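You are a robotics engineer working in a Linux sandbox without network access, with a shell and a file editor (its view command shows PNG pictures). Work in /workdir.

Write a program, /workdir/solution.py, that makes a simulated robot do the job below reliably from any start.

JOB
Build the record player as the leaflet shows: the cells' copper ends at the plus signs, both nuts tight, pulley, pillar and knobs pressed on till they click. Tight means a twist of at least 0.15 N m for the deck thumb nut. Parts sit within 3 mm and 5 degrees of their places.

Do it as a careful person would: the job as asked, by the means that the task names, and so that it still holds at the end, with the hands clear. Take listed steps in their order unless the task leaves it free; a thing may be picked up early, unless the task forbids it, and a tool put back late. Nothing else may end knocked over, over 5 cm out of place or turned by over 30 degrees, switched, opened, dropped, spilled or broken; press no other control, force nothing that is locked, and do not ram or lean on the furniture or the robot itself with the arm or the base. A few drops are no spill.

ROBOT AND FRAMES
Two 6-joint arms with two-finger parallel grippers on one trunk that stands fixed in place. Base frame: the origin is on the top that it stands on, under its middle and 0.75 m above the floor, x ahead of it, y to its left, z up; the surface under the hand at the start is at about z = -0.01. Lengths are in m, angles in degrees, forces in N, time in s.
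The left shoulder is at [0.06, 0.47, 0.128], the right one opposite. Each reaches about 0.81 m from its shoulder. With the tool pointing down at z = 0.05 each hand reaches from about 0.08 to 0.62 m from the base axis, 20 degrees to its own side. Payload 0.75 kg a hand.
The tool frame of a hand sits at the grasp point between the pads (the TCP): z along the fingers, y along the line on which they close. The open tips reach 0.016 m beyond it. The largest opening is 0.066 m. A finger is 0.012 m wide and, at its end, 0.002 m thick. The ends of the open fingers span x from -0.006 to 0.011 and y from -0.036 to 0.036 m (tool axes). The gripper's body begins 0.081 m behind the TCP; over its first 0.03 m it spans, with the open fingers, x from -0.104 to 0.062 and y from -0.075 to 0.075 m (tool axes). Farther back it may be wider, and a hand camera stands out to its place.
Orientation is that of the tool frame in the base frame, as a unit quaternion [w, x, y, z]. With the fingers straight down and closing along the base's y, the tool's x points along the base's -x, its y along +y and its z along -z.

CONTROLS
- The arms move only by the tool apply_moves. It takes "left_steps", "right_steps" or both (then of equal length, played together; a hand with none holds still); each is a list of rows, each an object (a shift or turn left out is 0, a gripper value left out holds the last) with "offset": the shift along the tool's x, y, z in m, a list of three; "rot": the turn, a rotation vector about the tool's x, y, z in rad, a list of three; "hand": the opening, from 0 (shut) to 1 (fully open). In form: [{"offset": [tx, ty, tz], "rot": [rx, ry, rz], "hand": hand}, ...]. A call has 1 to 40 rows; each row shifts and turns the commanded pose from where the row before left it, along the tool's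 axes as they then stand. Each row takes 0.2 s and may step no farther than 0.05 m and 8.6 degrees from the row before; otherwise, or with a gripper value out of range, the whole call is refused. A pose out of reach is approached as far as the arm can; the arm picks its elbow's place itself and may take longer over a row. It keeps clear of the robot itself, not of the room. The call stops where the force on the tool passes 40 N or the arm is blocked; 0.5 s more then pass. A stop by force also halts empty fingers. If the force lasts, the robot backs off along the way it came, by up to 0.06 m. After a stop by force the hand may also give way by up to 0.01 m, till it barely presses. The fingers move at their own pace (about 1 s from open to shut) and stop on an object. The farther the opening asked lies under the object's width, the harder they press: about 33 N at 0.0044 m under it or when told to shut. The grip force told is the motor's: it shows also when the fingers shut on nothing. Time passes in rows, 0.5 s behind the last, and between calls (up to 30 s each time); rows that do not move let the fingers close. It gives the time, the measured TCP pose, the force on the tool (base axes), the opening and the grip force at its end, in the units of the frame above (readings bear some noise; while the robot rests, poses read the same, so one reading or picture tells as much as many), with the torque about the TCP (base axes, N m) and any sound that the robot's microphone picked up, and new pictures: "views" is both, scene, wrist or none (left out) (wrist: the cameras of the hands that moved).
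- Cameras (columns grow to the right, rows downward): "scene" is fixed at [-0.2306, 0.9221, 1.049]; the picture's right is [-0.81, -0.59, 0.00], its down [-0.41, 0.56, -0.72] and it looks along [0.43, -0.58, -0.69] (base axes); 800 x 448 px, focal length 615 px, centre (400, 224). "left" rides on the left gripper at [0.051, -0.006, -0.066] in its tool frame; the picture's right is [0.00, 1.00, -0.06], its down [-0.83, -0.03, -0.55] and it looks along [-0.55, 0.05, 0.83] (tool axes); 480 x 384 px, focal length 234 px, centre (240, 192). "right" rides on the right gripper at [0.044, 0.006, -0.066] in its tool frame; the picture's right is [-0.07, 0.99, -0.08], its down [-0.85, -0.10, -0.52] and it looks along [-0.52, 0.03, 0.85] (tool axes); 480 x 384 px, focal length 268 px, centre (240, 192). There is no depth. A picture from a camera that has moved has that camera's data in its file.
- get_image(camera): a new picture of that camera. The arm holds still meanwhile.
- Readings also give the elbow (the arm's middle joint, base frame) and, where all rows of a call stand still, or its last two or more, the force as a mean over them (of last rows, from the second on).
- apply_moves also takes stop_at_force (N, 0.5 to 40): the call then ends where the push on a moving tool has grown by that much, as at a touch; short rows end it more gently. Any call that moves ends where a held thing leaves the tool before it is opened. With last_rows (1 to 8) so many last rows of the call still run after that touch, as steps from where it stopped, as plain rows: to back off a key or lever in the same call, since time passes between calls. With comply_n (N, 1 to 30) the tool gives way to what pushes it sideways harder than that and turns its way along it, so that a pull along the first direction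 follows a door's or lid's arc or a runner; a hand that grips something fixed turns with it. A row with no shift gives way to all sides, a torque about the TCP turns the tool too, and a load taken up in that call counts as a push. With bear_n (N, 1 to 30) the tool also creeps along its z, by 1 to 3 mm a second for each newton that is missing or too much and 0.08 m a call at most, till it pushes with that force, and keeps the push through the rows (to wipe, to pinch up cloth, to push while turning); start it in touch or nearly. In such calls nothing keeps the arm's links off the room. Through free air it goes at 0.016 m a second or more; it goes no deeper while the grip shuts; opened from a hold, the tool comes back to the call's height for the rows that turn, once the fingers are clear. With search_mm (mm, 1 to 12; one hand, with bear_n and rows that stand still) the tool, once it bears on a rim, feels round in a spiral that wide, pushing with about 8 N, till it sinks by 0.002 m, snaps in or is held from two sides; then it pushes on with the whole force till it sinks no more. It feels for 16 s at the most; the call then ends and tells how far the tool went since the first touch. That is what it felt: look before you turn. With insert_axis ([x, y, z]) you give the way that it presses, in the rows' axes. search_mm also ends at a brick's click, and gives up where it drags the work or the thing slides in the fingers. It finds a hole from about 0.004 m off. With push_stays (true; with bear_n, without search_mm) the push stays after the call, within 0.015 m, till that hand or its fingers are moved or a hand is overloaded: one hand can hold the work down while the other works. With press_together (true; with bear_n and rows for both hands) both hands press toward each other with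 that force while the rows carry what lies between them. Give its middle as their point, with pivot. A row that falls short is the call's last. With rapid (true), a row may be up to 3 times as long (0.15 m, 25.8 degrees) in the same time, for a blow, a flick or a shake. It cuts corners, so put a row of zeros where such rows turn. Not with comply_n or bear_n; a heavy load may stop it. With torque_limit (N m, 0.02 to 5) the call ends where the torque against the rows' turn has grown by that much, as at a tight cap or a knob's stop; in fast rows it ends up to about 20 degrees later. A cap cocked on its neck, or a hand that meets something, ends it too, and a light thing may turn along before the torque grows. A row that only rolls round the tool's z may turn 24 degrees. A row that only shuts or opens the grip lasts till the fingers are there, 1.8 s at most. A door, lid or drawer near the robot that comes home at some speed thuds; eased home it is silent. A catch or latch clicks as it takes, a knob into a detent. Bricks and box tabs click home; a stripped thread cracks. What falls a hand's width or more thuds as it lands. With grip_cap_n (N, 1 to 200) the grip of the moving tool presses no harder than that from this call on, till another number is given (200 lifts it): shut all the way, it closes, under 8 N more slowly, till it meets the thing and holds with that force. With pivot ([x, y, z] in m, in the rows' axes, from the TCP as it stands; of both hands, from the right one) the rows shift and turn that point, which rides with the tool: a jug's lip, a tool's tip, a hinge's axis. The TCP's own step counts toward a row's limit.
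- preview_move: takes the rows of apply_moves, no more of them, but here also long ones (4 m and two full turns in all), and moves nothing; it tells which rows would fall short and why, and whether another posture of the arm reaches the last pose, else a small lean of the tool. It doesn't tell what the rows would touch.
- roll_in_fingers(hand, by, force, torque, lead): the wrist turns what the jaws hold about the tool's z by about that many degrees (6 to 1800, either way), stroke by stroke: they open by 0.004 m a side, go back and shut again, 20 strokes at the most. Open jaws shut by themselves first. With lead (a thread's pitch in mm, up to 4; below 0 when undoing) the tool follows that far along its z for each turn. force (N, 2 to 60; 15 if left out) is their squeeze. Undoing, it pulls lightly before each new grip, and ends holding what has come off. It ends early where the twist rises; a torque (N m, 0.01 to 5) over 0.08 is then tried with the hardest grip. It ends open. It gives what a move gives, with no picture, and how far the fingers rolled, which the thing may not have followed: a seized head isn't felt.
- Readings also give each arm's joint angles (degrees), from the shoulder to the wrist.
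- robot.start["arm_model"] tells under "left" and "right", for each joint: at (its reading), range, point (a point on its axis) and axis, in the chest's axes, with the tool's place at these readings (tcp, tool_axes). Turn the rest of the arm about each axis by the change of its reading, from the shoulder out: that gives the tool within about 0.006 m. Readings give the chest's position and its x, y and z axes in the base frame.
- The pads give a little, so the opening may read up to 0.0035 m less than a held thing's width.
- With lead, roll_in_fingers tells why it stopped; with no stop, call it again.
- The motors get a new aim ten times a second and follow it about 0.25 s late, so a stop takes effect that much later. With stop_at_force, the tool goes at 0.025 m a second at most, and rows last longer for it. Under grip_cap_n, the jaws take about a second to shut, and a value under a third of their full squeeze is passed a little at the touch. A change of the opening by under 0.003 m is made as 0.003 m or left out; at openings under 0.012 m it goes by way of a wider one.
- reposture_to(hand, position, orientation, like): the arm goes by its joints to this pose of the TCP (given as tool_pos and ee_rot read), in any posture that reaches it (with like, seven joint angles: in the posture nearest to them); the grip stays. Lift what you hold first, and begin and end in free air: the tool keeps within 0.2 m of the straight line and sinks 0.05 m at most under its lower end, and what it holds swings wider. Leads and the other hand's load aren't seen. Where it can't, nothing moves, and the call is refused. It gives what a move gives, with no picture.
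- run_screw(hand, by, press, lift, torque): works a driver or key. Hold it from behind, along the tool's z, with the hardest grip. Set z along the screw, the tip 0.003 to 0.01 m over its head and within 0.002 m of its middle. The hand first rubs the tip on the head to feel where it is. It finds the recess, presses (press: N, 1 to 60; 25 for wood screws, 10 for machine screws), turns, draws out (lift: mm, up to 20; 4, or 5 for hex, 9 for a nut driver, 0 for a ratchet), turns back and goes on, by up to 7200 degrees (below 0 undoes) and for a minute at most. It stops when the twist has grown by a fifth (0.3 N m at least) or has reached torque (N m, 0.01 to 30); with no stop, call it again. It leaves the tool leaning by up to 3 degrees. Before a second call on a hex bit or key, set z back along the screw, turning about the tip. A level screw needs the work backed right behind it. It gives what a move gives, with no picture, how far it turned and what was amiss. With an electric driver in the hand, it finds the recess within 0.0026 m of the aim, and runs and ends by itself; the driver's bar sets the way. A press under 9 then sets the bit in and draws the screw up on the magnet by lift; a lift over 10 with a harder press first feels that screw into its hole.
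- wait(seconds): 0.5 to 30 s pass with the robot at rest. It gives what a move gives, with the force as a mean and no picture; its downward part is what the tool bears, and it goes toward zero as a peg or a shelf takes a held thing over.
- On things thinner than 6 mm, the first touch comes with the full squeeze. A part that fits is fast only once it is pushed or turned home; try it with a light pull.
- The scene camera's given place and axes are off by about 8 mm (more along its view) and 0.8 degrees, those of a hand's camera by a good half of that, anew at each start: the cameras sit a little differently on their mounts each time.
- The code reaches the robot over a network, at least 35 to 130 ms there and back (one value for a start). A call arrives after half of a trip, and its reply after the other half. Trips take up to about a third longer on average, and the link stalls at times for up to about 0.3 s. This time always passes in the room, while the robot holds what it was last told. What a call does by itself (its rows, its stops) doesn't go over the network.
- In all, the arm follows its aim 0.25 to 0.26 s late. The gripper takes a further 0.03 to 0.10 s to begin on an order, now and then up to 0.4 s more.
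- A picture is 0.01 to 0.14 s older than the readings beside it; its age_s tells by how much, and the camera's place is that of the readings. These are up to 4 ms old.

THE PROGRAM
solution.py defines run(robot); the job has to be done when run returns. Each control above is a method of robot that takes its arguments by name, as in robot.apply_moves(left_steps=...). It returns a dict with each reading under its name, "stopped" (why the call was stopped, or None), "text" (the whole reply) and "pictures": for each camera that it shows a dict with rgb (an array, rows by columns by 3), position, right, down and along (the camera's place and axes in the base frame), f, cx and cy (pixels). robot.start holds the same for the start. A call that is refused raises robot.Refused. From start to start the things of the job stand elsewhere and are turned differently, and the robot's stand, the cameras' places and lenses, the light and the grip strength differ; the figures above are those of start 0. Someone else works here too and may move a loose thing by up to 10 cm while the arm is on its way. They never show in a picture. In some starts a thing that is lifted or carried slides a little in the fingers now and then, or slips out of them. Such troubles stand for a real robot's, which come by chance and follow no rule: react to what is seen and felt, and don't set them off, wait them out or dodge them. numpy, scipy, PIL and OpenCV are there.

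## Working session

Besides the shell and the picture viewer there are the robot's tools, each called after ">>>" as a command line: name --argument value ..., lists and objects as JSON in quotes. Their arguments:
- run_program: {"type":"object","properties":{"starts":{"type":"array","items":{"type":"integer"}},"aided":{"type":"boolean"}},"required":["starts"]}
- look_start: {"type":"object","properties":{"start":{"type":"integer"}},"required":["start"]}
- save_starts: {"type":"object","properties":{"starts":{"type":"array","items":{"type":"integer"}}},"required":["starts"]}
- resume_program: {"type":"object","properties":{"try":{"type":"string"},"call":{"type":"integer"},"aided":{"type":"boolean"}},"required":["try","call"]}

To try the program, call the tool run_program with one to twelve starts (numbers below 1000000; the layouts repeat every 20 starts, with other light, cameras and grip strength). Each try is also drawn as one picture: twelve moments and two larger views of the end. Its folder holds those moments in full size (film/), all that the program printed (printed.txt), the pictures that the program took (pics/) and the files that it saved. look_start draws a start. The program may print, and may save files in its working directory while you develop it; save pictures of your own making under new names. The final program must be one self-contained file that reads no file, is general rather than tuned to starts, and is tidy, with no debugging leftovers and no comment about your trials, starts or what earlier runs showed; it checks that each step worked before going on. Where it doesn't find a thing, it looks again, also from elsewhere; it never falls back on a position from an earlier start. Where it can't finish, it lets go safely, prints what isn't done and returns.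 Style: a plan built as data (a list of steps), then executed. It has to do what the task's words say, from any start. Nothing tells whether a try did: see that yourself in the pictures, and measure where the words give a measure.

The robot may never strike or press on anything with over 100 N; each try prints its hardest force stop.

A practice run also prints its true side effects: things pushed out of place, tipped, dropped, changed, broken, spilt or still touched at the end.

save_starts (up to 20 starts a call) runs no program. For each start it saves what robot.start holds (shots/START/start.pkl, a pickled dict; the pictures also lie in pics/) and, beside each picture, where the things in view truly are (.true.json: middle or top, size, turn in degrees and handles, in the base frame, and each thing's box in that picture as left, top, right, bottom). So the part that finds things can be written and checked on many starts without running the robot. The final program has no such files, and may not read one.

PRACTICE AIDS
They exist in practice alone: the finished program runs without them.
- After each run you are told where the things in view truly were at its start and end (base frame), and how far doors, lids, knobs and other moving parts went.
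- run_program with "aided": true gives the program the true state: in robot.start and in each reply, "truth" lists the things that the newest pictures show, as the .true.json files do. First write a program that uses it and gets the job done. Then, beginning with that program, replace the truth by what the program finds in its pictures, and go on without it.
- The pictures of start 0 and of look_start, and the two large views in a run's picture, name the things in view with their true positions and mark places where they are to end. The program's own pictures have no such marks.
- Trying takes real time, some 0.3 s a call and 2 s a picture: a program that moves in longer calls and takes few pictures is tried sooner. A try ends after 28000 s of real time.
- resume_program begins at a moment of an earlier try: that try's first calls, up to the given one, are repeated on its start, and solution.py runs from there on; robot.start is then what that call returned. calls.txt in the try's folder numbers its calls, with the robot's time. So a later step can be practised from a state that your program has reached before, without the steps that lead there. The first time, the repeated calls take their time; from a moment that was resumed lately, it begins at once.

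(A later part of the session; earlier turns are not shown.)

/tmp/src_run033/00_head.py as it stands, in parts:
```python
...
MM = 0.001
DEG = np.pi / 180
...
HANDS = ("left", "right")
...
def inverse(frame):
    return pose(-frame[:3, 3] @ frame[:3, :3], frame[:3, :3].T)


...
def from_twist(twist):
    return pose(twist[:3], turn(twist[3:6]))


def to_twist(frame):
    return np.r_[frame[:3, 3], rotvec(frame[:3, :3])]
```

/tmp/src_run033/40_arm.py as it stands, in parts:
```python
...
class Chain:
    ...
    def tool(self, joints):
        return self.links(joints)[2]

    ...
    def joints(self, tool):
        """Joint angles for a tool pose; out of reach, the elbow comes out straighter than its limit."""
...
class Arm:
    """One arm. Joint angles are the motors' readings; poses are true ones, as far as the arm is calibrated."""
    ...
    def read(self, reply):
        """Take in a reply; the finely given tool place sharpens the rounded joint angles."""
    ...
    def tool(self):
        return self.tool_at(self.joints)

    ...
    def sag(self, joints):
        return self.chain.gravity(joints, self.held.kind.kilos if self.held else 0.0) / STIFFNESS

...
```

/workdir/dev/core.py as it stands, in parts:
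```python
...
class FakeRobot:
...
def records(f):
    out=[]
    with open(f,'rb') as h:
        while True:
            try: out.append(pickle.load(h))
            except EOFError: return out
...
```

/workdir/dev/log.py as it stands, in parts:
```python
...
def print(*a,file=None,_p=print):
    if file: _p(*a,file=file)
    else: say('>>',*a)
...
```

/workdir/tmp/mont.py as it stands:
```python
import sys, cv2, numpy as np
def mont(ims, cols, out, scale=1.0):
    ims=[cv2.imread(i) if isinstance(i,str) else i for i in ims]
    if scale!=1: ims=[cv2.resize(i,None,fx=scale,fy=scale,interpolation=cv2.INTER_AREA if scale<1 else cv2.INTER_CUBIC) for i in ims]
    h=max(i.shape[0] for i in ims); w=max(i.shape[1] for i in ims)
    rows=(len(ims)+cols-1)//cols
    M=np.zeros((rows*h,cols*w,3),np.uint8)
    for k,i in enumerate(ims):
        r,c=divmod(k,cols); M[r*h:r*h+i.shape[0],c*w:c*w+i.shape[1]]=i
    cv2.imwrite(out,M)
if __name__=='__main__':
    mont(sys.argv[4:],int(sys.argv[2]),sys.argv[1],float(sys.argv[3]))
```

```bash
cd /workdir && for s in 61 63 64 69 75 76 77 78 79; do echo "== $s"; awk '/^STEP 14/{f=1} f' runs/033_start$s/out.txt | grep -v '^      c' | grep -v 'sight deck\|grip moved\|follow' | cut -c1-130 | head -34; done
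```

```text
== 61
STEP 14 counterweight on the tone arm call 1075 t 1733.7 real 3351
  measure counterweight  0.69 moved [3.4 -0.6 -0.1] tilt 90 pic 170
  picked left lean 0 off [-0.4 -0.0 -0.1] w 14.8/17.1 28N
  put down at [182.4 9.0 10.3] tilt 90
  measure counterweight  0.64 moved [0.2 -0.0 -0.3] tilt 90 pic 174
  picked right lean 0 off [0.3 -0.0 0.6] w 14.8/17.1 28N
    sight tone arm 0.56 [-0.7 0.2 -0.0]
    sight tone arm 0.52 [0.2 -0.2 0.0]
  IN pecks 1 at [-16.3 3.1 -0.5] lean 2
  measure counterweight  0.69 moved [0.3 -0.3 -1.4] tilt 89 pic 179
  rise 0.8
  truth counterweight [107.0 76.5 75.6] tilt 28 yaw -100.0 case [0.358, -0.001] -100.0
>> Done: counterweight on the tone arm
STEP 15 tone arm still in its rest call 1132 t 1848.5 real 3536
  measure tone arm  0.55 moved [-0.0 -1.1 0.4] tilt 1 pic 181
  rise 0.4
  truth tone arm [106.6 12.4 75.6] tilt 0 yaw -100.0 case [0.358, -0.001] -100.0
>> Done: tone arm still in its rest
END 1137 t 1867.9 cpu 225
== 63
STEP 14 counterweight on the tone arm call 1026 t 1626.5 real 3149
  measure counterweight  0.59 moved [0.0 0.4 -0.1] tilt 0 pic 170
  picked left lean 45 off [-0.6 0.0 -0.3] w 15.9/17.2 33N
    sight tone arm 0.41 [-0.6 0.2 -0.0]
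    sight tone arm 0.60 [0.5 -0.2 -0.2]
  IN pecks 4 at [-16.0 -1.0 -0.3] lean 50
   TEXT heard: pop
  measure counterweight  0.60 moved [0.6 -2.4 -2.2] tilt 89 pic 175
  rise 1.2
  truth counterweight [107.3 79.0 77.4] tilt 13 yaw 98.0 case [0.388, 0.032] -82.0
  measure deck FAILED 0.41 moved [0.0 0.0 0.0] tilt 0 pic 177
  find_again deck True moved [-0.3 0.5 -0.1] pic 181
  measure deck FAILED 0.41 moved [0.0 0.0 0.0] tilt 0 pic 183
  find_again deck True moved [0.0 0.1 0.1] pic 187
  measure deck FAILED 0.42 moved [0.0 0.0 0.0] tilt 0 pic 189
  find_again deck True moved [0.0 -0.0 0.0] pic 193
>> Gave up: the deck cannot be made out. Not done: counterweight on the tone arm; tone arm still in its rest
END 1127 t 1844.3 cpu 209
== 64
STEP 14 counterweight on the tone arm call 1206 t 1830.0 real 3508
  measure counterweight  0.52 moved [-0.1 -0.2 -0.1] tilt 90 pic 175
  picked right lean 4 off [-0.2 0.0 0.2] w 14.9/17.0 32N
    sight tone arm 0.47 [-1.1 0.2 -0.0]
    sight tone arm 0.46 [0.6 -0.1 0.1]
  IN pecks 2 at [-17.3 0.3 -0.3] lean 12
  measure counterweight  0.63 moved [0.7 1.0 -1.3] tilt 90 pic 180
  rise 0.9
  truth counterweight [106.8 78.5 75.0] tilt 11 yaw -94.0 case [0.425, 0.005] -94.0
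>> Done: counterweight on the tone arm
STEP 15 tone arm still in its rest call 1248 t 1895.7 real 3618
  measure tone arm  0.50 moved [0.5 0.5 -0.4] tilt 0 pic 182
  rise -0.4
  truth tone arm [107.0 14.9 76.1] tilt 0 yaw -94.0 case [0.425, 0.005] -94.0
>> Done: tone arm still in its rest
END 1253 t 1914.3 cpu 182
== 69
STEP 14 counterweight on the tone arm call 1347 t 1876.1 real 3897
  measure counterweight  0.72 moved [-2.6 -2.2 0.4] tilt 90 pic 177
  picked right lean 0 off [0.2 -0.1 0.4] w 14.9/17.1 27N
    sight tone arm 0.47 [0.1 0.4 -0.0]
    sight tone arm 0.40 [-0.0 0.4 -0.0]
  IN pecks 1 at [-16.8 4.1 1.0] lean 2
  measure counterweight  0.65 moved [0.1 -0.6 -0.9] tilt 89 pic 182
  rise 0.9
  truth counterweight [107.3 78.9 75.8] tilt 22 yaw -104.0 case [0.369, -0.012] -104.0
>> Done: counterweight on the tone arm
STEP 15 tone arm still in its rest call 1381 t 1939.9 real 3995
  measure tone arm  0.49 moved [0.2 0.1 1.2] tilt 1 pic 184
  rise 1.1
  truth tone arm [107.0 14.7 75.8] tilt 0 yaw -104.0 case [0.369, -0.012] -104.0
>> Done: tone arm still in its rest
END 1387 t 1964.3 cpu 216
== 75
STEP 14 counterweight on the tone arm call 1000 t 1607.7 real 2717
  measure counterweight  0.59 moved [0.5 -0.7 0.1] tilt 90 pic 163
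  picked right lean 14 off [-1.0 -0.0 -1.1] w 15.3/17.5 27N
    sight tone arm 0.43 [-0.6 0.8 -0.0]
    sight tone arm 0.40 [0.3 -0.1 -0.0]
  IN pecks 1 at [-16.8 0.6 -0.1] lean 15
  measure counterweight  0.62 moved [0.4 -0.2 -1.7] tilt 90 pic 168
  rise 1.5
  truth counterweight [106.8 77.0 76.0] tilt 23 yaw -90.0 case [0.432, -0.011] -90.0
>> Done: counterweight on the tone arm
STEP 15 tone arm still in its rest call 1034 t 1663.5 real 2803
  measure tone arm  0.44 moved [0.1 -0.1 0.5] tilt 1 pic 170
  rise -0.0
  truth tone arm [106.8 13.4 76.0] tilt 0 yaw -90.0 case [0.432, -0.011] -90.0
>> Done: tone arm still in its rest
END 1039 t 1684.8 cpu 199
== 76
STEP 14 counterweight on the tone arm call 1167 t 1793.4 real 3364
  measure counterweight  0.67 moved [-3.6 1.2 0.1] tilt 90 pic 172
  picked right lean 4 off [0.1 0.0 -0.4] w 15.4/17.6 27N
    sight tone arm 0.48 [-0.7 -0.2 -0.0]
    sight tone arm 0.47 [0.2 -0.1 0.0]
  IN pecks 2 at [-17.1 3.5 -0.4] lean 5
  measure counterweight  0.57 moved [-0.1 0.5 -0.8] tilt 89 pic 177
  rise 0.7
  truth counterweight [109.2 76.7 75.5] tilt 21 yaw 74.0 case [0.4, 0.005] -104.0
>> Done: counterweight on the tone arm
STEP 15 tone arm still in its rest call 1210 t 1863.8 real 3490
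  measure tone arm  0.52 moved [0.7 0.8 -0.1] tilt 1 pic 179
  rise 0.0
  truth tone arm [107.2 13.1 75.5] tilt 0 yaw -106.0 case [0.4, 0.005] -104.0
>> Done: tone arm still in its rest
END 1215 t 1884.5 cpu 206
== 77
STEP 14 counterweight on the tone arm call 1187 t 1791.6 real 3701
  measure counterweight  0.72 moved [0.0 0.0 0.7] tilt 90 pic 162
  picked right lean 14 off [-1.1 -0.0 -0.8] w 16.6/17.6 27N
    sight tone arm 0.43 [0.2 -0.2 0.0]
    sight tone arm 0.38 [-0.2 0.0 -0.0]
  IN pecks 2 at [-15.8 -1.5 -0.9] lean 15
  measure counterweight  0.64 moved [1.7 0.7 -0.9] tilt 90 pic 167
  rise 4.1
  truth counterweight [106.6 81.5 75.5] tilt 4 yaw -82.0 case [0.415, -0.014] -83.0
  picked right lean 14 off [-0.7 0.0 -2.3] w 16.6/17.6 27N
  measure counterweight  0.55 moved [0.6 -0.0 -0.2] tilt 90 pic 170
  rise 2.4
  truth counterweight [106.4 79.5 75.5] tilt 2 yaw -82.0 case [0.415, -0.014] -83.0
  picked right lean 15 off [1.0 0.1 0.7] w 16.3/17.6 27N
  measure counterweight  0.62 moved [1.1 0.0 -0.3] tilt 90 pic 173
  rise 2.2
  truth counterweight [107.4 79.3 75.5] tilt 12 yaw -82.0 case [0.415, -0.014] -83.0
  picked right lean 14 off [-0.7 0.0 -0.2] w 15.4/17.6 27N
  measure counterweight  0.60 moved [-0.3 0.3 0.8] tilt 90 pic 176
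  rise 2.0
  truth counterweight [107.4 79.3 75.5] tilt 23 yaw -81.0 case [0.415, -0.014] -83.0
  picked right lean 14 off [0.7 0.1 0.7] w 15.4/17.6 27N
  measure counterweight  0.61 moved [-0.8 1.2 0.0] tilt 90 pic 179
  rise -0.0
  truth counterweight [107.1 77.3 75.5] tilt 20 yaw -82.0 case [0.415, -0.014] -83.0
>> Done: counterweight on the tone arm
STEP 15 tone arm still in its rest call 1299 t 1983.3 real 3973
  measure tone arm  0.52 moved [-0.3 0.3 -0.2] tilt 0 pic 181
  rise -0.7
  truth tone arm [107.5 13.5 75.5] tilt 0 yaw -83.0 case [0.415, -0.014] -83.0
>> Done: tone arm still in its rest
END 1304 t 2004.1 cpu 211
== 78
STEP 14 counterweight on the tone arm call 1285 t 2026.2 real 3939
  measure counterweight  0.65 moved [-0.2 0.7 0.5] tilt 90 pic 189
  picked left lean 1 off [0.8 -0.1 3.1] w 13.5/13.6 27N
  put down at [236.2 39.0 16.2] tilt 90
  measure counterweight  0.82 moved [0.0 -3.2 0.2] tilt 90 pic 193
  picked left lean 0 off [-0.7 -0.0 -0.1] w 15.5/17.7 27N
    sight tone arm 0.60 [-1.1 -0.1 -0.1]
    sight tone arm 0.54 [-0.7 -0.1 -0.1]
  IN pecks 3 at [16.7 3.4 0.6] lean 1
  measure counterweight  0.81 moved [0.2 0.0 -0.9] tilt 89 pic 198
  rise -0.4
  truth counterweight [106.7 78.5 75.1] tilt 23 yaw 104.0 case [0.459, -0.015] 103.0
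>> Done: counterweight on the tone arm
STEP 15 tone arm still in its rest call 1357 t 2151.1 real 4148
  measure tone arm  0.59 moved [1.7 0.5 -0.5] tilt 1 pic 200
  rise -0.5
  truth tone arm [107.6 14.7 76.1] tilt 0 yaw 104.0 case [0.459, -0.015] 103.0
>> Done: tone arm still in its rest
END 1362 t 2169.2 cpu 256
== 79
STEP 14 counterweight on the tone arm call 1520 t 2158.3 real 4486
  measure counterweight  0.65 moved [0.0 -3.0 -0.3] tilt 90 pic 177
  picked left lean 0 off [1.3 -0.1 0.5] w 15.3/17.8 33N
  put down at [234.8 -10.6 14.0] tilt 90
  measure counterweight  0.60 moved [1.4 -0.5 -2.4] tilt 90 pic 181
  picked right lean 8 off [0.4 -0.0 0.5] w 15.3/17.8 33N
    sight tone arm 0.46 [-0.7 0.4 -0.0]
    sight tone arm 0.44 [0.3 0.2 -0.0]
   TEXT heard: pop
  IN pecks 1 at [-17.7 2.6 2.7] lean 13
  measure counterweight  0.50 moved [0.1 -0.5 -0.7] tilt 91 pic 186
  rise 1.5
  truth counterweight [105.9 78.4 77.0] tilt 11 yaw -95.0 case [0.436, 0.022] -96.0
  measure deck  0.49 moved [0.2 0.8 -0.2] tilt 0 pic 188
   TEXT heard: snap
  bore 37.0 click went 1.6 left 5.3 F 25
>> Done: counterweight on the tone arm
STEP 15 tone arm still in its rest call 1603 t 2332.9 real 4727
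  measure tone arm  0.42 moved [-0.1 -0.5 0.7] tilt 1 pic 191
  rise -0.2
  truth tone arm [107.5 14.4 76.0] tilt 0 yaw -95.0 case [0.436, 0.022] -96.0
>> Done: tone arm still in its rest
END 1608 t 2354.0 cpu 206
```

```bash
cd /workdir; cat dev/offs.py; cat dev/mv.py; cat dev/harness.py | head -80; cat body.py
```

```text
exec(open('/workdir/dev/core.py').read())
for d in sorted(glob.glob(f'/workdir/runs/{sys.argv[1]}_start*')):
    st=int(d.split('start')[1]); M=records(d+'/moves.pkl'); rb=FakeRobot(st%20); A={h:Arm(rb,h) for h in HANDS}; s=''; last=-999; singles=0
    for i,(n,q0,a0,aims,q,F,T,o,sq,k) in enumerate(M):
        if not len(aims): continue
        singles+=len(aims)==1
        if k.get('rapid') and 'torque_limit' in k and abs(aims[-1][5]-q[5])>20*DEG: s+=' STOP'
        if k.get('rapid') and 'torque_limit' not in k:
            if last<0 or M[last][0]!=n or abs(M[last][4]-q)[:3].max()>8*DEG: s+='\n  %s q3 %.0f:'%(n[0],q[2]/DEG); singles=0
            e=(aims[-1]+A[n].sag(q)-q)/DEG; s+=' %s%.1f'%('t' if singles>5 else '',e[4]); last=i; singles=0
    print(st,s)
exec(open('/workdir/dev/core.py').read())
r=sys.argv[1].split('/'); M=records(f'/workdir/runs/{r[0]}_start{r[1]}/moves.pkl')
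rb=FakeRobot(int(r[1])%20); A={h:Arm(rb,h) for h in HANDS}
if len(sys.argv)>2:
    for i in range(int(sys.argv[2]),int(sys.argv[3])):
        n,q0,a0,aims,q,F,T,o,s,k=M[i]
        a=A[n]; aim=aims[-1] if len(aims) else a0
        print(i,n[0],len(aims),'q',np.round(q/DEG,1),'aim-q',np.round((aim+a.sag(q)-q)/DEG,1),'p',np.round(a.chain.tool(q)[:3,3]/MM,1),'F',np.round(F),'%.1f'%(o/MM))
else:
    for i,(n,q0,a0,aims,q,F,T,o,s,k) in enumerate(M):
        aim=aims[-1] if len(aims) else a0; d=(aim+A[n].sag(q)-q)/DEG
        if abs(d[:5]).max()>2.5: print(i,n[0],np.round(d,1),end='; ')
import pickle, time
np.set_printoptions(precision=2,suppress=True,linewidth=200)
def say(*a):
    with open('out.txt','a') as f: print(*a,file=f)
def restore(arms,d):
    sc=Scene.__new__(Scene); s=d['unit']/MM; sc.unit=d['unit']; K={k.name:k for k in KINDS+(CASE,DECK)}
    sc.shapes={k:k.build(Shape(s,max(2.0,k.mark[3]/20))) for k in KINDS}
    sc.parts=[Thing(K[n],sc.shapes.get(K[n]) or K[n].build(Shape(s)),p) for n,p in d['parts']]; sc.case,sc.deck=sc.parts[:2]
    sc.board=Thing(BOARD,BOARD.build(Shape(s)),d['board']); sc.table=sc.board.pose[2,3]-12*sc.unit
    L=Shape(); L.solids=d['leaf'][0]; sc.fixtures=[sc.board,Thing(None,L,d['leaf'][1]),robot_body(arms)]
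    sc.palette=Palette.__new__(Palette); sc.palette.odds=d['odds'].astype(np.float32); sc.palette.grey={}
    for a in arms: a.zero_error,a.stand_error,a.wrist_error,a.mount,sc.palette.grey[a]=d['arms'][a.name]
    sc.clutter=d.get('clutter'); sc.built=[sc.parts[i] for i in d.get('built',[0])]
    sc.outlooks={}
    for a in arms:
        o=a.opening; a.opening=FULL_OPENING; v=HandView(a,a.robot.start['pictures'][a.name]); a.opening=o; sc.outlooks[a]=v.seen_from(v.tool)
    return sc
_send=Arm.send
def send(self,aims,*a,**k):
    q0,a0=self.joints,self.aim
    try: _send(self,aims,*a,**k)
    finally:
        with open('moves.pkl','ab') as f: pickle.dump((self.name,q0,a0,np.array(aims),self.joints,self.force,self.torque,self.opening,self.squeeze,k),f)
Arm.send=send
def keep(tag,view,**extra):
    with open('views.pkl','ab') as f: pickle.dump(dict(tag=tag,hand=view.arm.name,rgb=view.rgb,f=view.focal,pose=view.pose,tool=view.tool,free=view.free,opening=view.opening,**extra),f)
def dump(sc,arms):
    return dict(built=[sc.parts.index(p) for p in sc.built],arms={a.name:(a.zero_error,a.stand_error,a.wrist_error,a.mount,sc.palette.grey[a]) for a in arms},clutter=sc.clutter.astype(np.float32),unit=sc.unit,board=sc.board.pose,leaf=(sc.fixtures[1].shape.solids,sc.fixtures[1].pose),parts=[(p.kind.name,p.pose) for p in sc.parts],odds=sc.palette.odds.astype(np.float16))
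def run(robot):
    b=Builder(robot); arm=b.arms[1]; b.park(b.arms[0])
    def mm(v): return ' '.join('%.1f'%x for x in np.ravel(v)/MM)
    for way,mouth in ((-EX,pose((.515,-.11,.11),leaning(0,14*DEG))),(-EZ,pose((.47,-.10,.12),leaning(.7,0)))):
        arm.go([arm.joints_for(shifted(mouth,-.008*way))],opening=.02,rest=2); arm.sure_of_aim=False; arm.confirm_aim()
        for back,rows in ((8,6),(5,3)):
          off=np.zeros(3)
          for k in range(5):
            Q=lambda s:arm.joints_for(np.array([shifted(mouth,off+x*MM*way) for x in s]))
            sign=np.sign(np.diff(Q([0,1]),axis=0)[0]); A=lambda s,d=1:np.array([q+arm.lead(q,d*sign) for q in Q(s)])
            arm.send(A([-back/2,-back,-back],-1))
            arm.send(A(np.linspace(-back,0,rows+1)[1:])+np.outer(np.r_[np.zeros(rows-3),WIGGLE,-WIGGLE,0],np.eye(6)[5])); out=[mm((arm.tool-mouth)[:3,3])]; e=(arm.tool-mouth)[:3,3]
            for j in range(3):
                arm.nudge(A(2.5*j+np.array([1,2,2.5])),np.zeros(3)); out.append(mm((arm.tool-mouth)[:3,3]-2.5*MM*(j+1)*way))
            say(back,k,'; '.join(out)); off=off-e/(k+1)
    b.park(arm)
```

```bash
cd /workdir; cat > /tmp/d1.py <<'E'
exec(open('/workdir/dev/core.py').read())
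M=records('/workdir/runs/033_start71/moves.pkl')
rb=FakeRobot(11); A={h:Arm(rb,h) for h in HANDS}
idx=[i for i,m in enumerate(M) if m[0]=='right' and abs(m[7]-.0153)<.0006 and len(m[3])==3]
print(idx[:5],idx[-5:],len(idx))
i0=idx[0]
for i in range(i0-8,i0+125):
    n,q0,a0,aims,q,F,T,o,s,k=M[i]; a=A[n]; aim=aims[-1] if len(aims) else a0
    print(i,n[0],len(aims),'dq',np.round((q-q0)/DEG,2)[:5],'aim-q',np.round((aim+a.sag(q)-q)/DEG,2),'F',np.round(F))
print(np.round(q/DEG))
E
python3 /tmp/d1.py | cut -c1-150 | awk 'NR<30 || NR%3==0'
```

```text
[943, 944, 945, 946, 947] [1323, 1324, 1325, 1326, 1327] 164
935 r 3 dq [ 0.03  0.03 -0.88  0.01  0.8 ] aim-q [ 0.12 -0.71 -0.11 -0.07 -0.14 -0.01] F [-0. -2. -3.]
936 r 3 dq [-0.34 -0.05  0.76 -0.01 -0.71] aim-q [-0.2  -0.68  0.73 -0.03 -0.13  0.21] F [ 4.  9. -1.]
937 r 3 dq [ 0.04  0.02  0.23  0.01 -0.29] aim-q [ 0.45 -0.71  0.45 -0.06  0.2   0.24] F [ 4. 10. -2.]
938 r 3 dq [ 0.27 -0.32 -0.09 -0.01  0.32] aim-q [ 0.28 -0.42 -0.89 -0.07  0.46  0.06] F [-0. -1. -4.]
939 r 0 dq [ 0.02  0.02 -0.3   0.01  0.19] aim-q [ 0.26 -0.43 -0.59 -0.08  0.26  0.06] F [-0. -1. -2.]
940 r 27 dq [-27.02   9.8  -36.23  -4.41  19.17] aim-q [ 0.41  0.59  0.13 -0.15 -0.38  0.34] F [-12. -13.  -3.]
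941 r 8 dq [ 0.19 -0.11  6.39 -0.6  -6.7 ] aim-q [ 0.27  0.79  0.69  0.1  -0.03  0.32] F [2. 2. 4.]
942 r 4 dq [ 0.17 -0.71  1.92  0.19 -0.98] aim-q [ 0.38 -0.62  0.14  0.04  0.31  0.15] F [ 8.  7. -1.]
943 r 3 dq [-0.26  0.49 -1.52  0.11  0.68] aim-q [-0.23  1.05 -0.95  0.01  0.52  0.07] F [-12. -10.  -2.]
944 r 3 dq [ 0.29 -0.01  0.04 -0.3   0.04] aim-q [ 0.23 -0.53  0.44  0.16  0.18  0.02] F [11. 10.  1.]
945 r 3 dq [ 0.09  0.02  0.28 -0.    0.07] aim-q [ 0.31 -0.96  0.93  0.12 -0.25  0.1 ] F [ 8.  6. -0.]
946 r 3 dq [ 0.18 -0.22  0.81 -0.11 -0.48] aim-q [ 0.3  -1.15  0.87  0.18 -0.12  0.08] F [12. 11.  1.]
947 r 3 dq [ 0.08 -0.16  0.36 -0.08 -0.06] aim-q [ 0.33 -1.24  0.98  0.23 -0.27  0.09] F [12. 11.  0.]
948 r 3 dq [ 0.13 -0.71  1.12 -0.12 -0.47] aim-q [ 0.4  -1.    0.72  0.3  -0.19  0.31] F [13. 11. -0.]
949 r 3 dq [ 0.02 -0.21  0.38 -0.09 -0.32] aim-q [ 0.58 -1.25  1.19  0.34 -0.26  0.42] F [14. 11. -0.]
950 r 3 dq [-0.27  0.7  -2.19  0.31  1.21] aim-q [-0.35  0.64 -0.06  0.3  -0.17 -0.19] F [-12.  -9.  -2.]
951 r 3 dq [-0.31  0.89 -1.59  0.3   0.61] aim-q [-0.24  0.24  0.62  0.05 -0.36  0.29] F [-4. -3. -1.]
952 r 3 dq [-0.11  0.7  -1.18 -0.1   0.62] aim-q [-0.33  0.05  0.88  0.21 -0.56  0.08] F [-12. -10.  -2.]
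953 r 3 dq [ 0.01 -0.05  0.69 -0.1  -0.53] aim-q [ 0.34 -1.3   1.28  0.17 -0.19  0.45] F [13. 11.  0.]
954 r 3 dq [ 0.3  -0.55  0.99 -0.2  -0.39] aim-q [ 0.25 -1.26  1.23  0.32 -0.23  0.07] F [12. 11.  1.]
955 r 3 dq [ 0.19 -0.39  0.93 -0.   -0.28] aim-q [ 0.27 -1.36  1.22  0.27 -0.38  0.18] F [12. 12.  1.]
956 r 3 dq [0.21 0.   0.   0.   0.1 ] aim-q [ 0.16 -1.59  1.63  0.24 -0.67 -0.02] F [ 9.  7. -0.]
957 r 3 dq [ 0.11 -0.62  1.05 -0.1  -0.54] aim-q [ 0.25 -1.44  1.46  0.29 -0.53  0.  ] F [13. 12. -0.]
958 r 3 dq [ 0.03 -0.44  0.84 -0.19 -0.69] aim-q [ 0.43 -1.46  1.48  0.43 -0.22  0.22] F [15. 11. -1.]
959 r 3 dq [-0.35  0.36 -1.52  0.38  0.9 ] aim-q [-0.41  0.71 -0.34  0.31  0.12 -0.19] F [-11. -10.  -2.]
960 r 3 dq [-0.23  1.07 -1.77  0.02  0.94] aim-q [-0.38  0.15  0.51  0.34 -0.41 -0.1 ] F [-11. -10.  -2.]
961 r 3 dq [-0.14  0.25 -0.29 -0.01 -0.11] aim-q [-0.44  0.41 -0.14  0.4   0.14 -0.12] F [-11. -11.  -2.]
962 r 3 dq [ 0.08 -0.02  0.04 -0.01  0.35] aim-q [ 0.22 -1.13  1.2   0.26 -0.51  0.02] F [ 4.  3. -0.]
963 r 3 dq [ 0.13 -0.34  1.03 -0.09 -0.75] aim-q [ 0.27 -1.22  0.97  0.31 -0.12 -0.  ] F [13. 12.  0.]
966 r 3 dq [ 0.22 -0.31  0.59  0.11 -0.61] aim-q [ 0.27 -1.7   1.71  0.2  -0.5   0.19] F [13. 10.  1.]
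969 r 3 dq [-0.36  1.69 -3.65  0.71  2.15] aim-q [-0.42  0.02  0.66  0.4  -0.31 -0.18] F [-11. -10.  -3.]
972 r 3 dq [ 0.18 -0.02  0.16 -0.01  0.37] aim-q [ 0.08 -1.44  1.63  0.38 -0.87 -0.05] F [-3. -3. -3.]
975 r 3 dq [ 0.04 -0.14  0.05 -0.02  0.12] aim-q [ 0.15 -1.73  1.65  0.56 -0.45  0.01] F [11. 11.  0.]
978 r 3 dq [-0.4   0.63 -1.86  0.4   0.98] aim-q [-0.51 -0.02  0.56  0.62 -0.32 -0.3 ] F [-11. -10.  -2.]
981 r 3 dq [ 0.09 -0.    0.08  0.1  -0.22] aim-q [ 0.06 -1.69  1.98  0.48 -0.44  0.15] F [ 8.  7. -0.]
984 r 3 dq [ 0.19 -0.02  0.01 -0.    0.12] aim-q [-0.03 -1.94  1.79  0.58 -0.54 -0.12] F [ 7.  8. -1.]
987 r 3 dq [ 0.02 -0.66  1.19 -0.29 -0.93] aim-q [ 0.26 -1.98  1.91  1.04 -0.2  -0.21] F [16. 11.  0.]
990 r 3 dq [-0.26  0.54 -1.05  0.01  0.53] aim-q [-0.65 -0.51  1.31  0.82 -0.58 -0.25] F [-13. -11.  -2.]
993 r 3 dq [ 0.27 -0.54  0.98 -0.01 -0.3 ] aim-q [-0.03 -2.27  2.22  0.69 -0.86 -0.15] F [13. 10.  0.]
996 r 3 dq [ 0.   -0.64  1.08 -0.3  -0.7 ] aim-q [ 0.16 -2.16  2.06  1.05 -0.31 -0.2 ] F [14. 12.  0.]
999 r 3 dq [-0.17  0.78 -1.59  0.08  1.22] aim-q [-0.57 -0.73  1.68  0.74 -1.02 -0.28] F [-12. -10.  -3.]
1002 r 3 dq [ 0.2  -0.63  0.87 -0.13 -0.11] aim-q [-0.15 -2.26  2.25  0.91 -0.9  -0.48] F [12. 12.  0.]
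1005 r 3 dq [ 0.05 -0.12  0.25 -0.18 -0.23] aim-q [ 0.11 -2.81  3.11  1.05 -1.11 -0.21] F [14. 12. -1.]
1008 r 3 dq [-0.3   0.54 -0.98  0.    0.4 ] aim-q [-0.66 -1.07  1.92  0.93 -1.   -0.42] F [-6. -6. -0.]
1011 r 3 dq [ 0.13 -0.73  1.27  0.01 -0.82] aim-q [-0.15 -2.44  2.4   0.89 -0.68 -0.42] F [12. 12.  0.]
1014 r 3 dq [ 0.04 -0.17  0.3  -0.22 -0.21] aim-q [-0.01 -2.95  3.21  1.08 -1.01 -0.38] F [12. 12.  1.]
1017 r 3 dq [ 0.43 -0.02 -0.   -0.59  0.01] aim-q [-0.31 -2.73  2.5   1.15 -0.76 -0.26] F [ 9.  9. -1.]
1020 r 3 dq [ 0.19 -0.19  0.31  0.03  0.  ] aim-q [-0.14 -2.89  2.93  0.91 -1.07 -0.22] F [11. 12. -0.]
1023 r 3 dq [-0.15  0.54 -0.99  0.02  0.59] aim-q [-0.82 -1.23  2.16  1.01 -1.01 -0.62] F [-11. -10.  -3.]
1026 r 3 dq [ 0.19 -0.25  0.57 -0.11 -0.4 ] aim-q [-0.09 -2.88  2.78  0.67 -0.68 -0.15] F [ 9.  8. -1.]
1029 r 3 dq [ 0.22 -0.18  0.41 -0.09 -0.05] aim-q [-0.2  -2.96  2.85  0.88 -0.66 -0.25] F [10.  9. -1.]
1032 r 3 dq [-0.68  0.82 -1.78  0.81  0.61] aim-q [-0.79 -1.25  1.86  1.06 -0.35 -0.66] F [-11. -10.  -2.]
1035 r 3 dq [ 0.11 -0.16  0.49 -0.1  -0.33] aim-q [-0.18 -2.9   2.7   0.74 -0.51 -0.34] F [13. 12. -1.]
1038 r 3 dq [ 0.12 -0.11  0.23 -0.12 -0.07] aim-q [-0.28 -3.12  3.    0.84 -0.76 -0.37] F [ 9.  8. -0.]
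1041 r 3 dq [ 0.03 -0.3   0.49 -0.19 -0.41] aim-q [-0.04 -3.32  3.42  1.19 -0.77 -0.16] F [14. 12.  0.]
1044 r 3 dq [-0.16  0.54 -0.96 -0.02  0.27] aim-q [-0.97 -1.27  1.74  1.19 -0.14 -0.71] F [-8. -8. -1.]
1047 r 3 dq [ 0.3  -0.53  0.81 -0.03 -0.17] aim-q [-0.31 -3.17  3.1   0.75 -0.67 -0.2 ] F [12. 11.  1.]
1050 r 3 dq [ 0.15 -0.29  0.49 -0.08 -0.11] aim-q [-0.35 -3.38  3.33  1.   -0.68 -0.65] F [12. 12.  0.]
1053 r 3 dq [ 0.17 -0.38  0.79  0.09 -0.32] aim-q [-0.29 -3.29  2.92  0.94 -0.27 -0.27] F [12. 11.  0.]
1056 r 3 dq [ 0.35  0.72 -1.12 -0.92  0.17] aim-q [ 0.03 -1.84  2.25  0.9  -0.47 -0.33] F [-4. -6. -0.]
1059 r 6 dq [ 0.04  0.68 -5.31 -0.42  3.49] aim-q [-0.21 -2.05  2.04  1.04 -0.03 -0.44] F [-6. -7. -2.]
1062 r 20 dq [ 10.04   5.25  -8.36 -26.82   0.61] aim-q [-0.32 -1.5   2.73  0.97  0.02 -0.36] F [-0. -1.  3.]
1065 l 15 dq [-20.34  13.33 -15.19  33.69  15.65] aim-q [-0.35  0.94 -0.71  0.11  0.41 -0.32] F [-2.  9. -2.]
[ 44.  40.  52.   1.  75. -22.]
```

```bash
cd /workdir && cat runs/033_start*/out.txt | grep TEXT | sed 's/[0-9.-]\+/N/g' | sort | uniq -c | sort -rn | cut -c1-260 | head -30; cat > /tmp/d2.py <<'E'
exec(open('/workdir/dev/core.py').read())
M=records('/workdir/runs/033_start71/moves.pkl')
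rb=FakeRobot(11); A={h:Arm(rb,h) for h in HANDS}
E=[]
for i in range(943,1056):
    n,q0,a0,aims,q,F,T,o,s,k=M[i]; a=A[n]; aim=aims[-1] if len(aims) else a0
    if F[0]>6: E.append(np.r_[i,to_twist(inverse(a.chain.tool(aim))@a.chain.tool(q))/np.r_[[MM]*3,[DEG]*3]])
E=np.array(E)
for c in np.array_split(E,12): print(np.round(c.mean(0),2))
print(np.round(a.chain.tool(q),2))
for i in range(969,979):
    n,q0,a0,aims,q,F,T,o,s,k=M[i]; P=a.chain.tool(np.vstack([a0,aims]))
    print(i,*[np.round(to_twist(inverse(x)@y)/np.r_[[MM]*3,[DEG]*3],2) for x,y in zip(P,P[1:])])
E
python3 /tmp/d2.py; sed -n '1170,1176p' runs/033_start71/calls.txt | cut -c1-400
```

```text
     42    TEXT heard: snap
     10    TEXT every row is in reach
      8    TEXT stopped in row N (left hand): the torque grew by the amount asked
      5    TEXT stopped in row N (right hand): the torque grew by the amount asked
      3    TEXT heard: pop
      1    TEXT stopped in row N (right hand): the held thing left the tool
[947.43   3.8   -7.35  23.36   1.97   1.68  -0.06]
[958.14   3.98  -6.68  24.6    2.11   1.71  -0.03]
[969.71   3.41  -6.85  25.81   2.25   1.57  -0.05]
[981.14   3.9   -5.58  26.93   2.37   1.61  -0.17]
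[991.14   4.3   -5.21  28.31   2.52   1.59  -0.14]
[1001.57    4.31   -4.92   28.51    2.71    1.58   -0.19]
[1012.14    5.24   -3.74   30.12    2.7     1.62   -0.16]
[1020.      5.36   -4.19   31.24    2.75    1.63   -0.32]
[1028.5     4.56   -3.56   31.99    2.66    1.59   -0.25]
[1037.5     5.08   -2.73   33.05    2.64    1.67   -0.21]
[1046.      5.25   -2.08   33.27    2.59    1.59   -0.32]
[1052.5     5.18   -0.99   33.84    2.62    1.47   -0.39]
[[-0.98  0.    0.22  0.48]
 [ 0.02  0.99  0.1  -0.06]
 [-0.22  0.1  -0.97  0.08]
 [ 0.    0.    0.    1.  ]]
969 [-11.75  -4.32   9.28   0.43   0.3    0.73] [-0.86 -0.09  0.16  0.01 -0.   -1.29] [-0.85 -0.11  0.16  0.01 -0.    0.66]
970 [-0.85 -0.1   0.16  0.01 -0.    0.66] [-0.86 -0.09  0.16  0.01 -0.   -1.29] [-0.85 -0.11  0.16  0.01 -0.    0.66]
971 [-0.85 -0.1   0.16  0.01 -0.    0.66] [-0.85 -0.09  0.16  0.01 -0.   -1.29] [-0.85 -0.11  0.16  0.01 -0.    0.66]
972 [ 2.78  3.81 -8.61 -0.38 -0.33  0.66] [ 0.88  0.06 -0.14 -0.    0.   -1.31] [ 0.87  0.08 -0.14 -0.    0.    0.64]
973 [ 0.87  0.07 -0.14 -0.    0.    0.64] [ 0.88  0.06 -0.14 -0.    0.   -1.31] [ 0.87  0.08 -0.14 -0.    0.    0.64]
974 [ 0.87  0.07 -0.14 -0.    0.    0.64] [ 0.88  0.06 -0.14 -0.    0.   -1.31] [ 0.87  0.08 -0.14 -0.    0.    0.64]
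975 [-0.19 -0.02  0.03  0.   -0.    0.65] [ 0.83  0.06 -0.14 -0.    0.   -1.31] [ 0.83  0.08 -0.14 -0.    0.    0.64]
976 [ 0.83  0.07 -0.14 -0.    0.    0.64] [ 0.83  0.06 -0.14 -0.    0.   -1.31] [ 0.83  0.08 -0.14 -0.    0.    0.64]
977 [ 0.83  0.07 -0.14 -0.    0.    0.64] [ 0.83  0.06 -0.14 -0.    0.   -1.31] [ 0.83  0.08 -0.14 -0.    0.    0.64]
978 [-9.48 -4.54  9.48  0.42  0.31  0.7 ] [-0.84 -0.09  0.16  0.01 -0.   -1.29] [-0.84 -0.1   0.16  0.01 -0.    0.66]
1170 1728.8 s apply_moves
1171 1730.0 s apply_moves
1172 1731.2 s apply_moves
1173 1732.3 s apply_moves
1174 1733.5 s apply_moves
1175 1734.6 s apply_moves
1176 1735.8 s apply_moves
```

```bash
cd /workdir && cat > /tmp/d3.py <<'E'
exec(open('/workdir/dev/core.py').read())
M=records('/workdir/runs/033_start71/moves.pkl')
rb=FakeRobot(11); A={h:Arm(rb,h) for h in HANDS}
for do,dr in ((4,4),(4,3),(5,3),(3,3)):
  E=[]; C=None
  for i in range(943,1056):
    n,q0,a0,aims,q,F,T,o,s,k=M[i]; a=A[n]; P=a.chain.tool(np.vstack([a0,aims]))
    C=P[0] if C is None else C
    for x,y in zip(P,P[1:]):
        t=to_twist(inverse(x)@y); C=C@from_twist(np.r_[np.round(t[:3],do),np.round(t[3:],dr)])
    if F[0]>6: E.append(np.r_[i,to_twist(inverse(C)@a.chain.tool(q))/np.r_[[MM]*3,[DEG]*3]])
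  E=np.array(E); print(do,dr)
  for c in np.array_split(E,6): print(np.round(c.mean(0),2))
E
python3 /tmp/d3.py; sed -n 30,94p src/00_head.py
```

```text
4 4
[952.79   3.88  -7.64  22.98   2.06   1.73  -0.05]
[974.69   3.34  -8.03  22.98   2.34   1.67  -0.14]
[994.23   4.09  -7.81  23.     2.67   1.72  -0.21]
[1012.92    4.65   -7.69   23.17    2.86    1.8    -0.26]
[1030.92    4.61   -7.94   23.44    2.74    1.86   -0.34]
[1048.54    4.74   -7.27   22.64    2.74    1.82   -0.45]
4 3
[952.79   3.94  -7.57  22.99   2.02   1.76   0.37]
[974.69   3.5   -7.76  23.     2.2    1.79   1.31]
[994.23   4.34  -7.36  23.02   2.48   1.95   2.11]
[1012.92    4.96   -7.04   23.18    2.61    2.12    2.84]
[1030.92    4.99   -7.18   23.46    2.36    2.25    3.51]
[1048.54    5.05   -5.82   22.62    2.22    2.28    4.17]
5 3
[952.79   3.91  -6.93  23.99   2.02   1.76   0.37]
[974.69   3.78  -5.92  26.29   2.2    1.79   1.31]
[994.23   4.69  -4.58  28.3    2.48   1.95   2.11]
[1012.92    5.4    -3.39   30.37    2.61    2.12    2.84]
[1030.92    5.2    -2.62   32.39    2.36    2.25    3.51]
[1048.54    5.47   -0.23   33.47    2.22    2.28    4.17]
3 3
[952.79   0.6   -7.18  23.45   2.02   1.76   0.37]
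[974.69  -3.46  -6.02  24.16   2.2    1.79   1.31]
[994.23  -7.03  -3.73  25.14   2.48   1.95   2.11]
[1012.92   -7.9    -2.14   24.99    2.61    2.12    2.84]
[1030.92   -9.9    -0.65   23.9     2.36    2.25    3.51]
[1048.54  -13.97    3.43   22.33    2.22    2.28    4.17]


def unit(v):
    v = np.asarray(v, float)
    return v / np.maximum(norm(v), 1e-12)[..., None]


def angle(a, b):
    return np.arccos(np.clip(dot(unit(a), unit(b)), -1, 1))


def wrap(a):
    return (a + np.pi) % (2 * np.pi) - np.pi


def heading(v):
    return np.arctan2(v[1], v[0])


def turn(rotvec):
    return cv2.Rodrigues(np.array(rotvec, float))[0]


def rotvec(rotation):
    return Rotation.from_matrix(rotation).as_rotvec()


def swing(a, b):
    """The smallest rotation that takes direction a to direction b."""
    axis = np.cross(a, b)
    if norm(axis) < 1e-9:
        axis = np.cross(a, EX if abs(unit(a)[0]) < 0.9 else EY)
    return turn(unit(axis) * angle(a, b))


def pose(place=(0, 0, 0), rotation=None):
    out = np.eye(4)
    out[:3, 3] = place
    if rotation is not None:
        out[:3, :3] = rotation
    return out


def inverse(frame):
    return pose(-frame[:3, 3] @ frame[:3, :3], frame[:3, :3].T)


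def apply(frame, points):
    return np.asarray(points) @ frame[:3, :3].T + frame[:3, 3]


def shifted(frame, shift):
    return pose(frame[:3, 3] + shift, frame[:3, :3])


def turned(frame, rotation, about):
    return pose(about + rotation @ (frame[:3, 3] - about), rotation @ frame[:3, :3])


def from_twist(twist):
    return pose(twist[:3], turn(twist[3:6]))


def to_twist(frame):
    return np.r_[frame[:3, 3], rotvec(frame[:3, :3])]
```

```bash
cd /workdir && cat > /tmp/d4.py <<'E'
exec(open('/workdir/dev/core.py').read())
def quat(d): return lambda r:Rotation.from_quat(np.round(Rotation.from_rotvec(r).as_quat(),d)).as_rotvec()
RR={'none':lambda r:r,'rad4':lambda r:np.round(r,4),'rad3':lambda r:np.round(r,3),'deg1':lambda r:np.round(r/DEG,1)*DEG,'deg2':lambda r:np.round(r/DEG,2)*DEG,'q4':quat(4),'q3':quat(3),'q5':quat(5)}
M=records('/workdir/runs/033_start71/moves.pkl')
rb=FakeRobot(11); A={h:Arm(rb,h) for h in HANDS}
for name,f in RR.items():
  E=[]; C=None
  for i in range(943,1056):
    n,q0,a0,aims,q,F,T,o,s,k=M[i]; a=A[n]; P=a.chain.tool(np.vstack([a0,aims]))
    C=P[0] if C is None else C
    for x,y in zip(P,P[1:]):
        t=to_twist(inverse(x)@y); C=C@from_twist(np.r_[np.round(t[:3],4),f(t[3:])])
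    if F[0]>6: E.append((a.chain.joints(C)+a.sag(q)-q)/DEG)
  E=np.array(E); print(name)
  for c in np.array_split(E,4): print('   ',np.round(c.mean(0),2))
E
python3 /tmp/d4.py
```

```text
none
    [ 0.37 -1.04  0.95  0.32 -0.28  0.17]
    [ 0.21 -1.26  1.38  0.69 -0.75  0.06]
    [ 0.12 -1.36  1.52  0.84 -0.97 -0.03]
    [ 0.11 -1.37  1.57  0.81 -0.93  0.04]
rad4
    [ 0.37 -1.09  1.05  0.31 -0.38  0.19]
    [ 0.23 -1.39  1.65  0.65 -1.02  0.13]
    [ 0.15 -1.55  1.91  0.75 -1.37  0.1 ]
    [ 0.15 -1.61  2.06  0.66 -1.44  0.24]
rad3
    [ 0.39 -1.1   1.06  0.23 -0.38 -0.41]
    [ 0.3  -1.45  1.77  0.4  -1.09 -1.82]
    [ 0.27 -1.67  2.15  0.34 -1.51 -2.95]
    [ 0.32 -1.74  2.36  0.04 -1.54 -3.83]
deg1
    [ 0.39 -0.99  0.86  0.27 -0.19 -0.11]
    [ 0.24 -1.19  1.25  0.63 -0.64 -0.7 ]
    [ 0.15 -1.37  1.54  0.76 -1.03 -1.27]
    [ 0.14 -1.45  1.72  0.7  -1.1  -1.74]
deg2
    [ 0.43 -0.94  0.75  0.14 -0.08  0.22]
    [ 0.4  -0.91  0.72  0.13 -0.08  0.25]
    [ 0.38 -0.92  0.69  0.04 -0.11  0.24]
    [ 0.36 -1.06  1.    0.02 -0.32  0.26]
q4
    [ 0.4  -1.01  0.9   0.21 -0.22  0.21]
    [ 0.3  -1.2   1.29  0.4  -0.63  0.11]
    [ 0.26 -1.28  1.37  0.38 -0.78  0.06]
    [ 0.31 -1.22  1.31  0.16 -0.6   0.19]
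q3
    [ 0.43 -0.87  0.62  0.14  0.03  2.09]
    [ 0.37 -0.76  0.41  0.22  0.17  5.72]
    [ 0.35 -0.61  0.07  0.14  0.39  8.94]
    [ 0.39 -0.41 -0.28  0.03  0.65 12.14]
q5
    [ 0.37 -1.05  0.96  0.32 -0.29  0.17]
    [ 0.22 -1.27  1.4   0.67 -0.77  0.06]
    [ 0.13 -1.37  1.54  0.82 -0.98 -0.02]
    [ 0.11 -1.36  1.56  0.79 -0.91  0.05]
```

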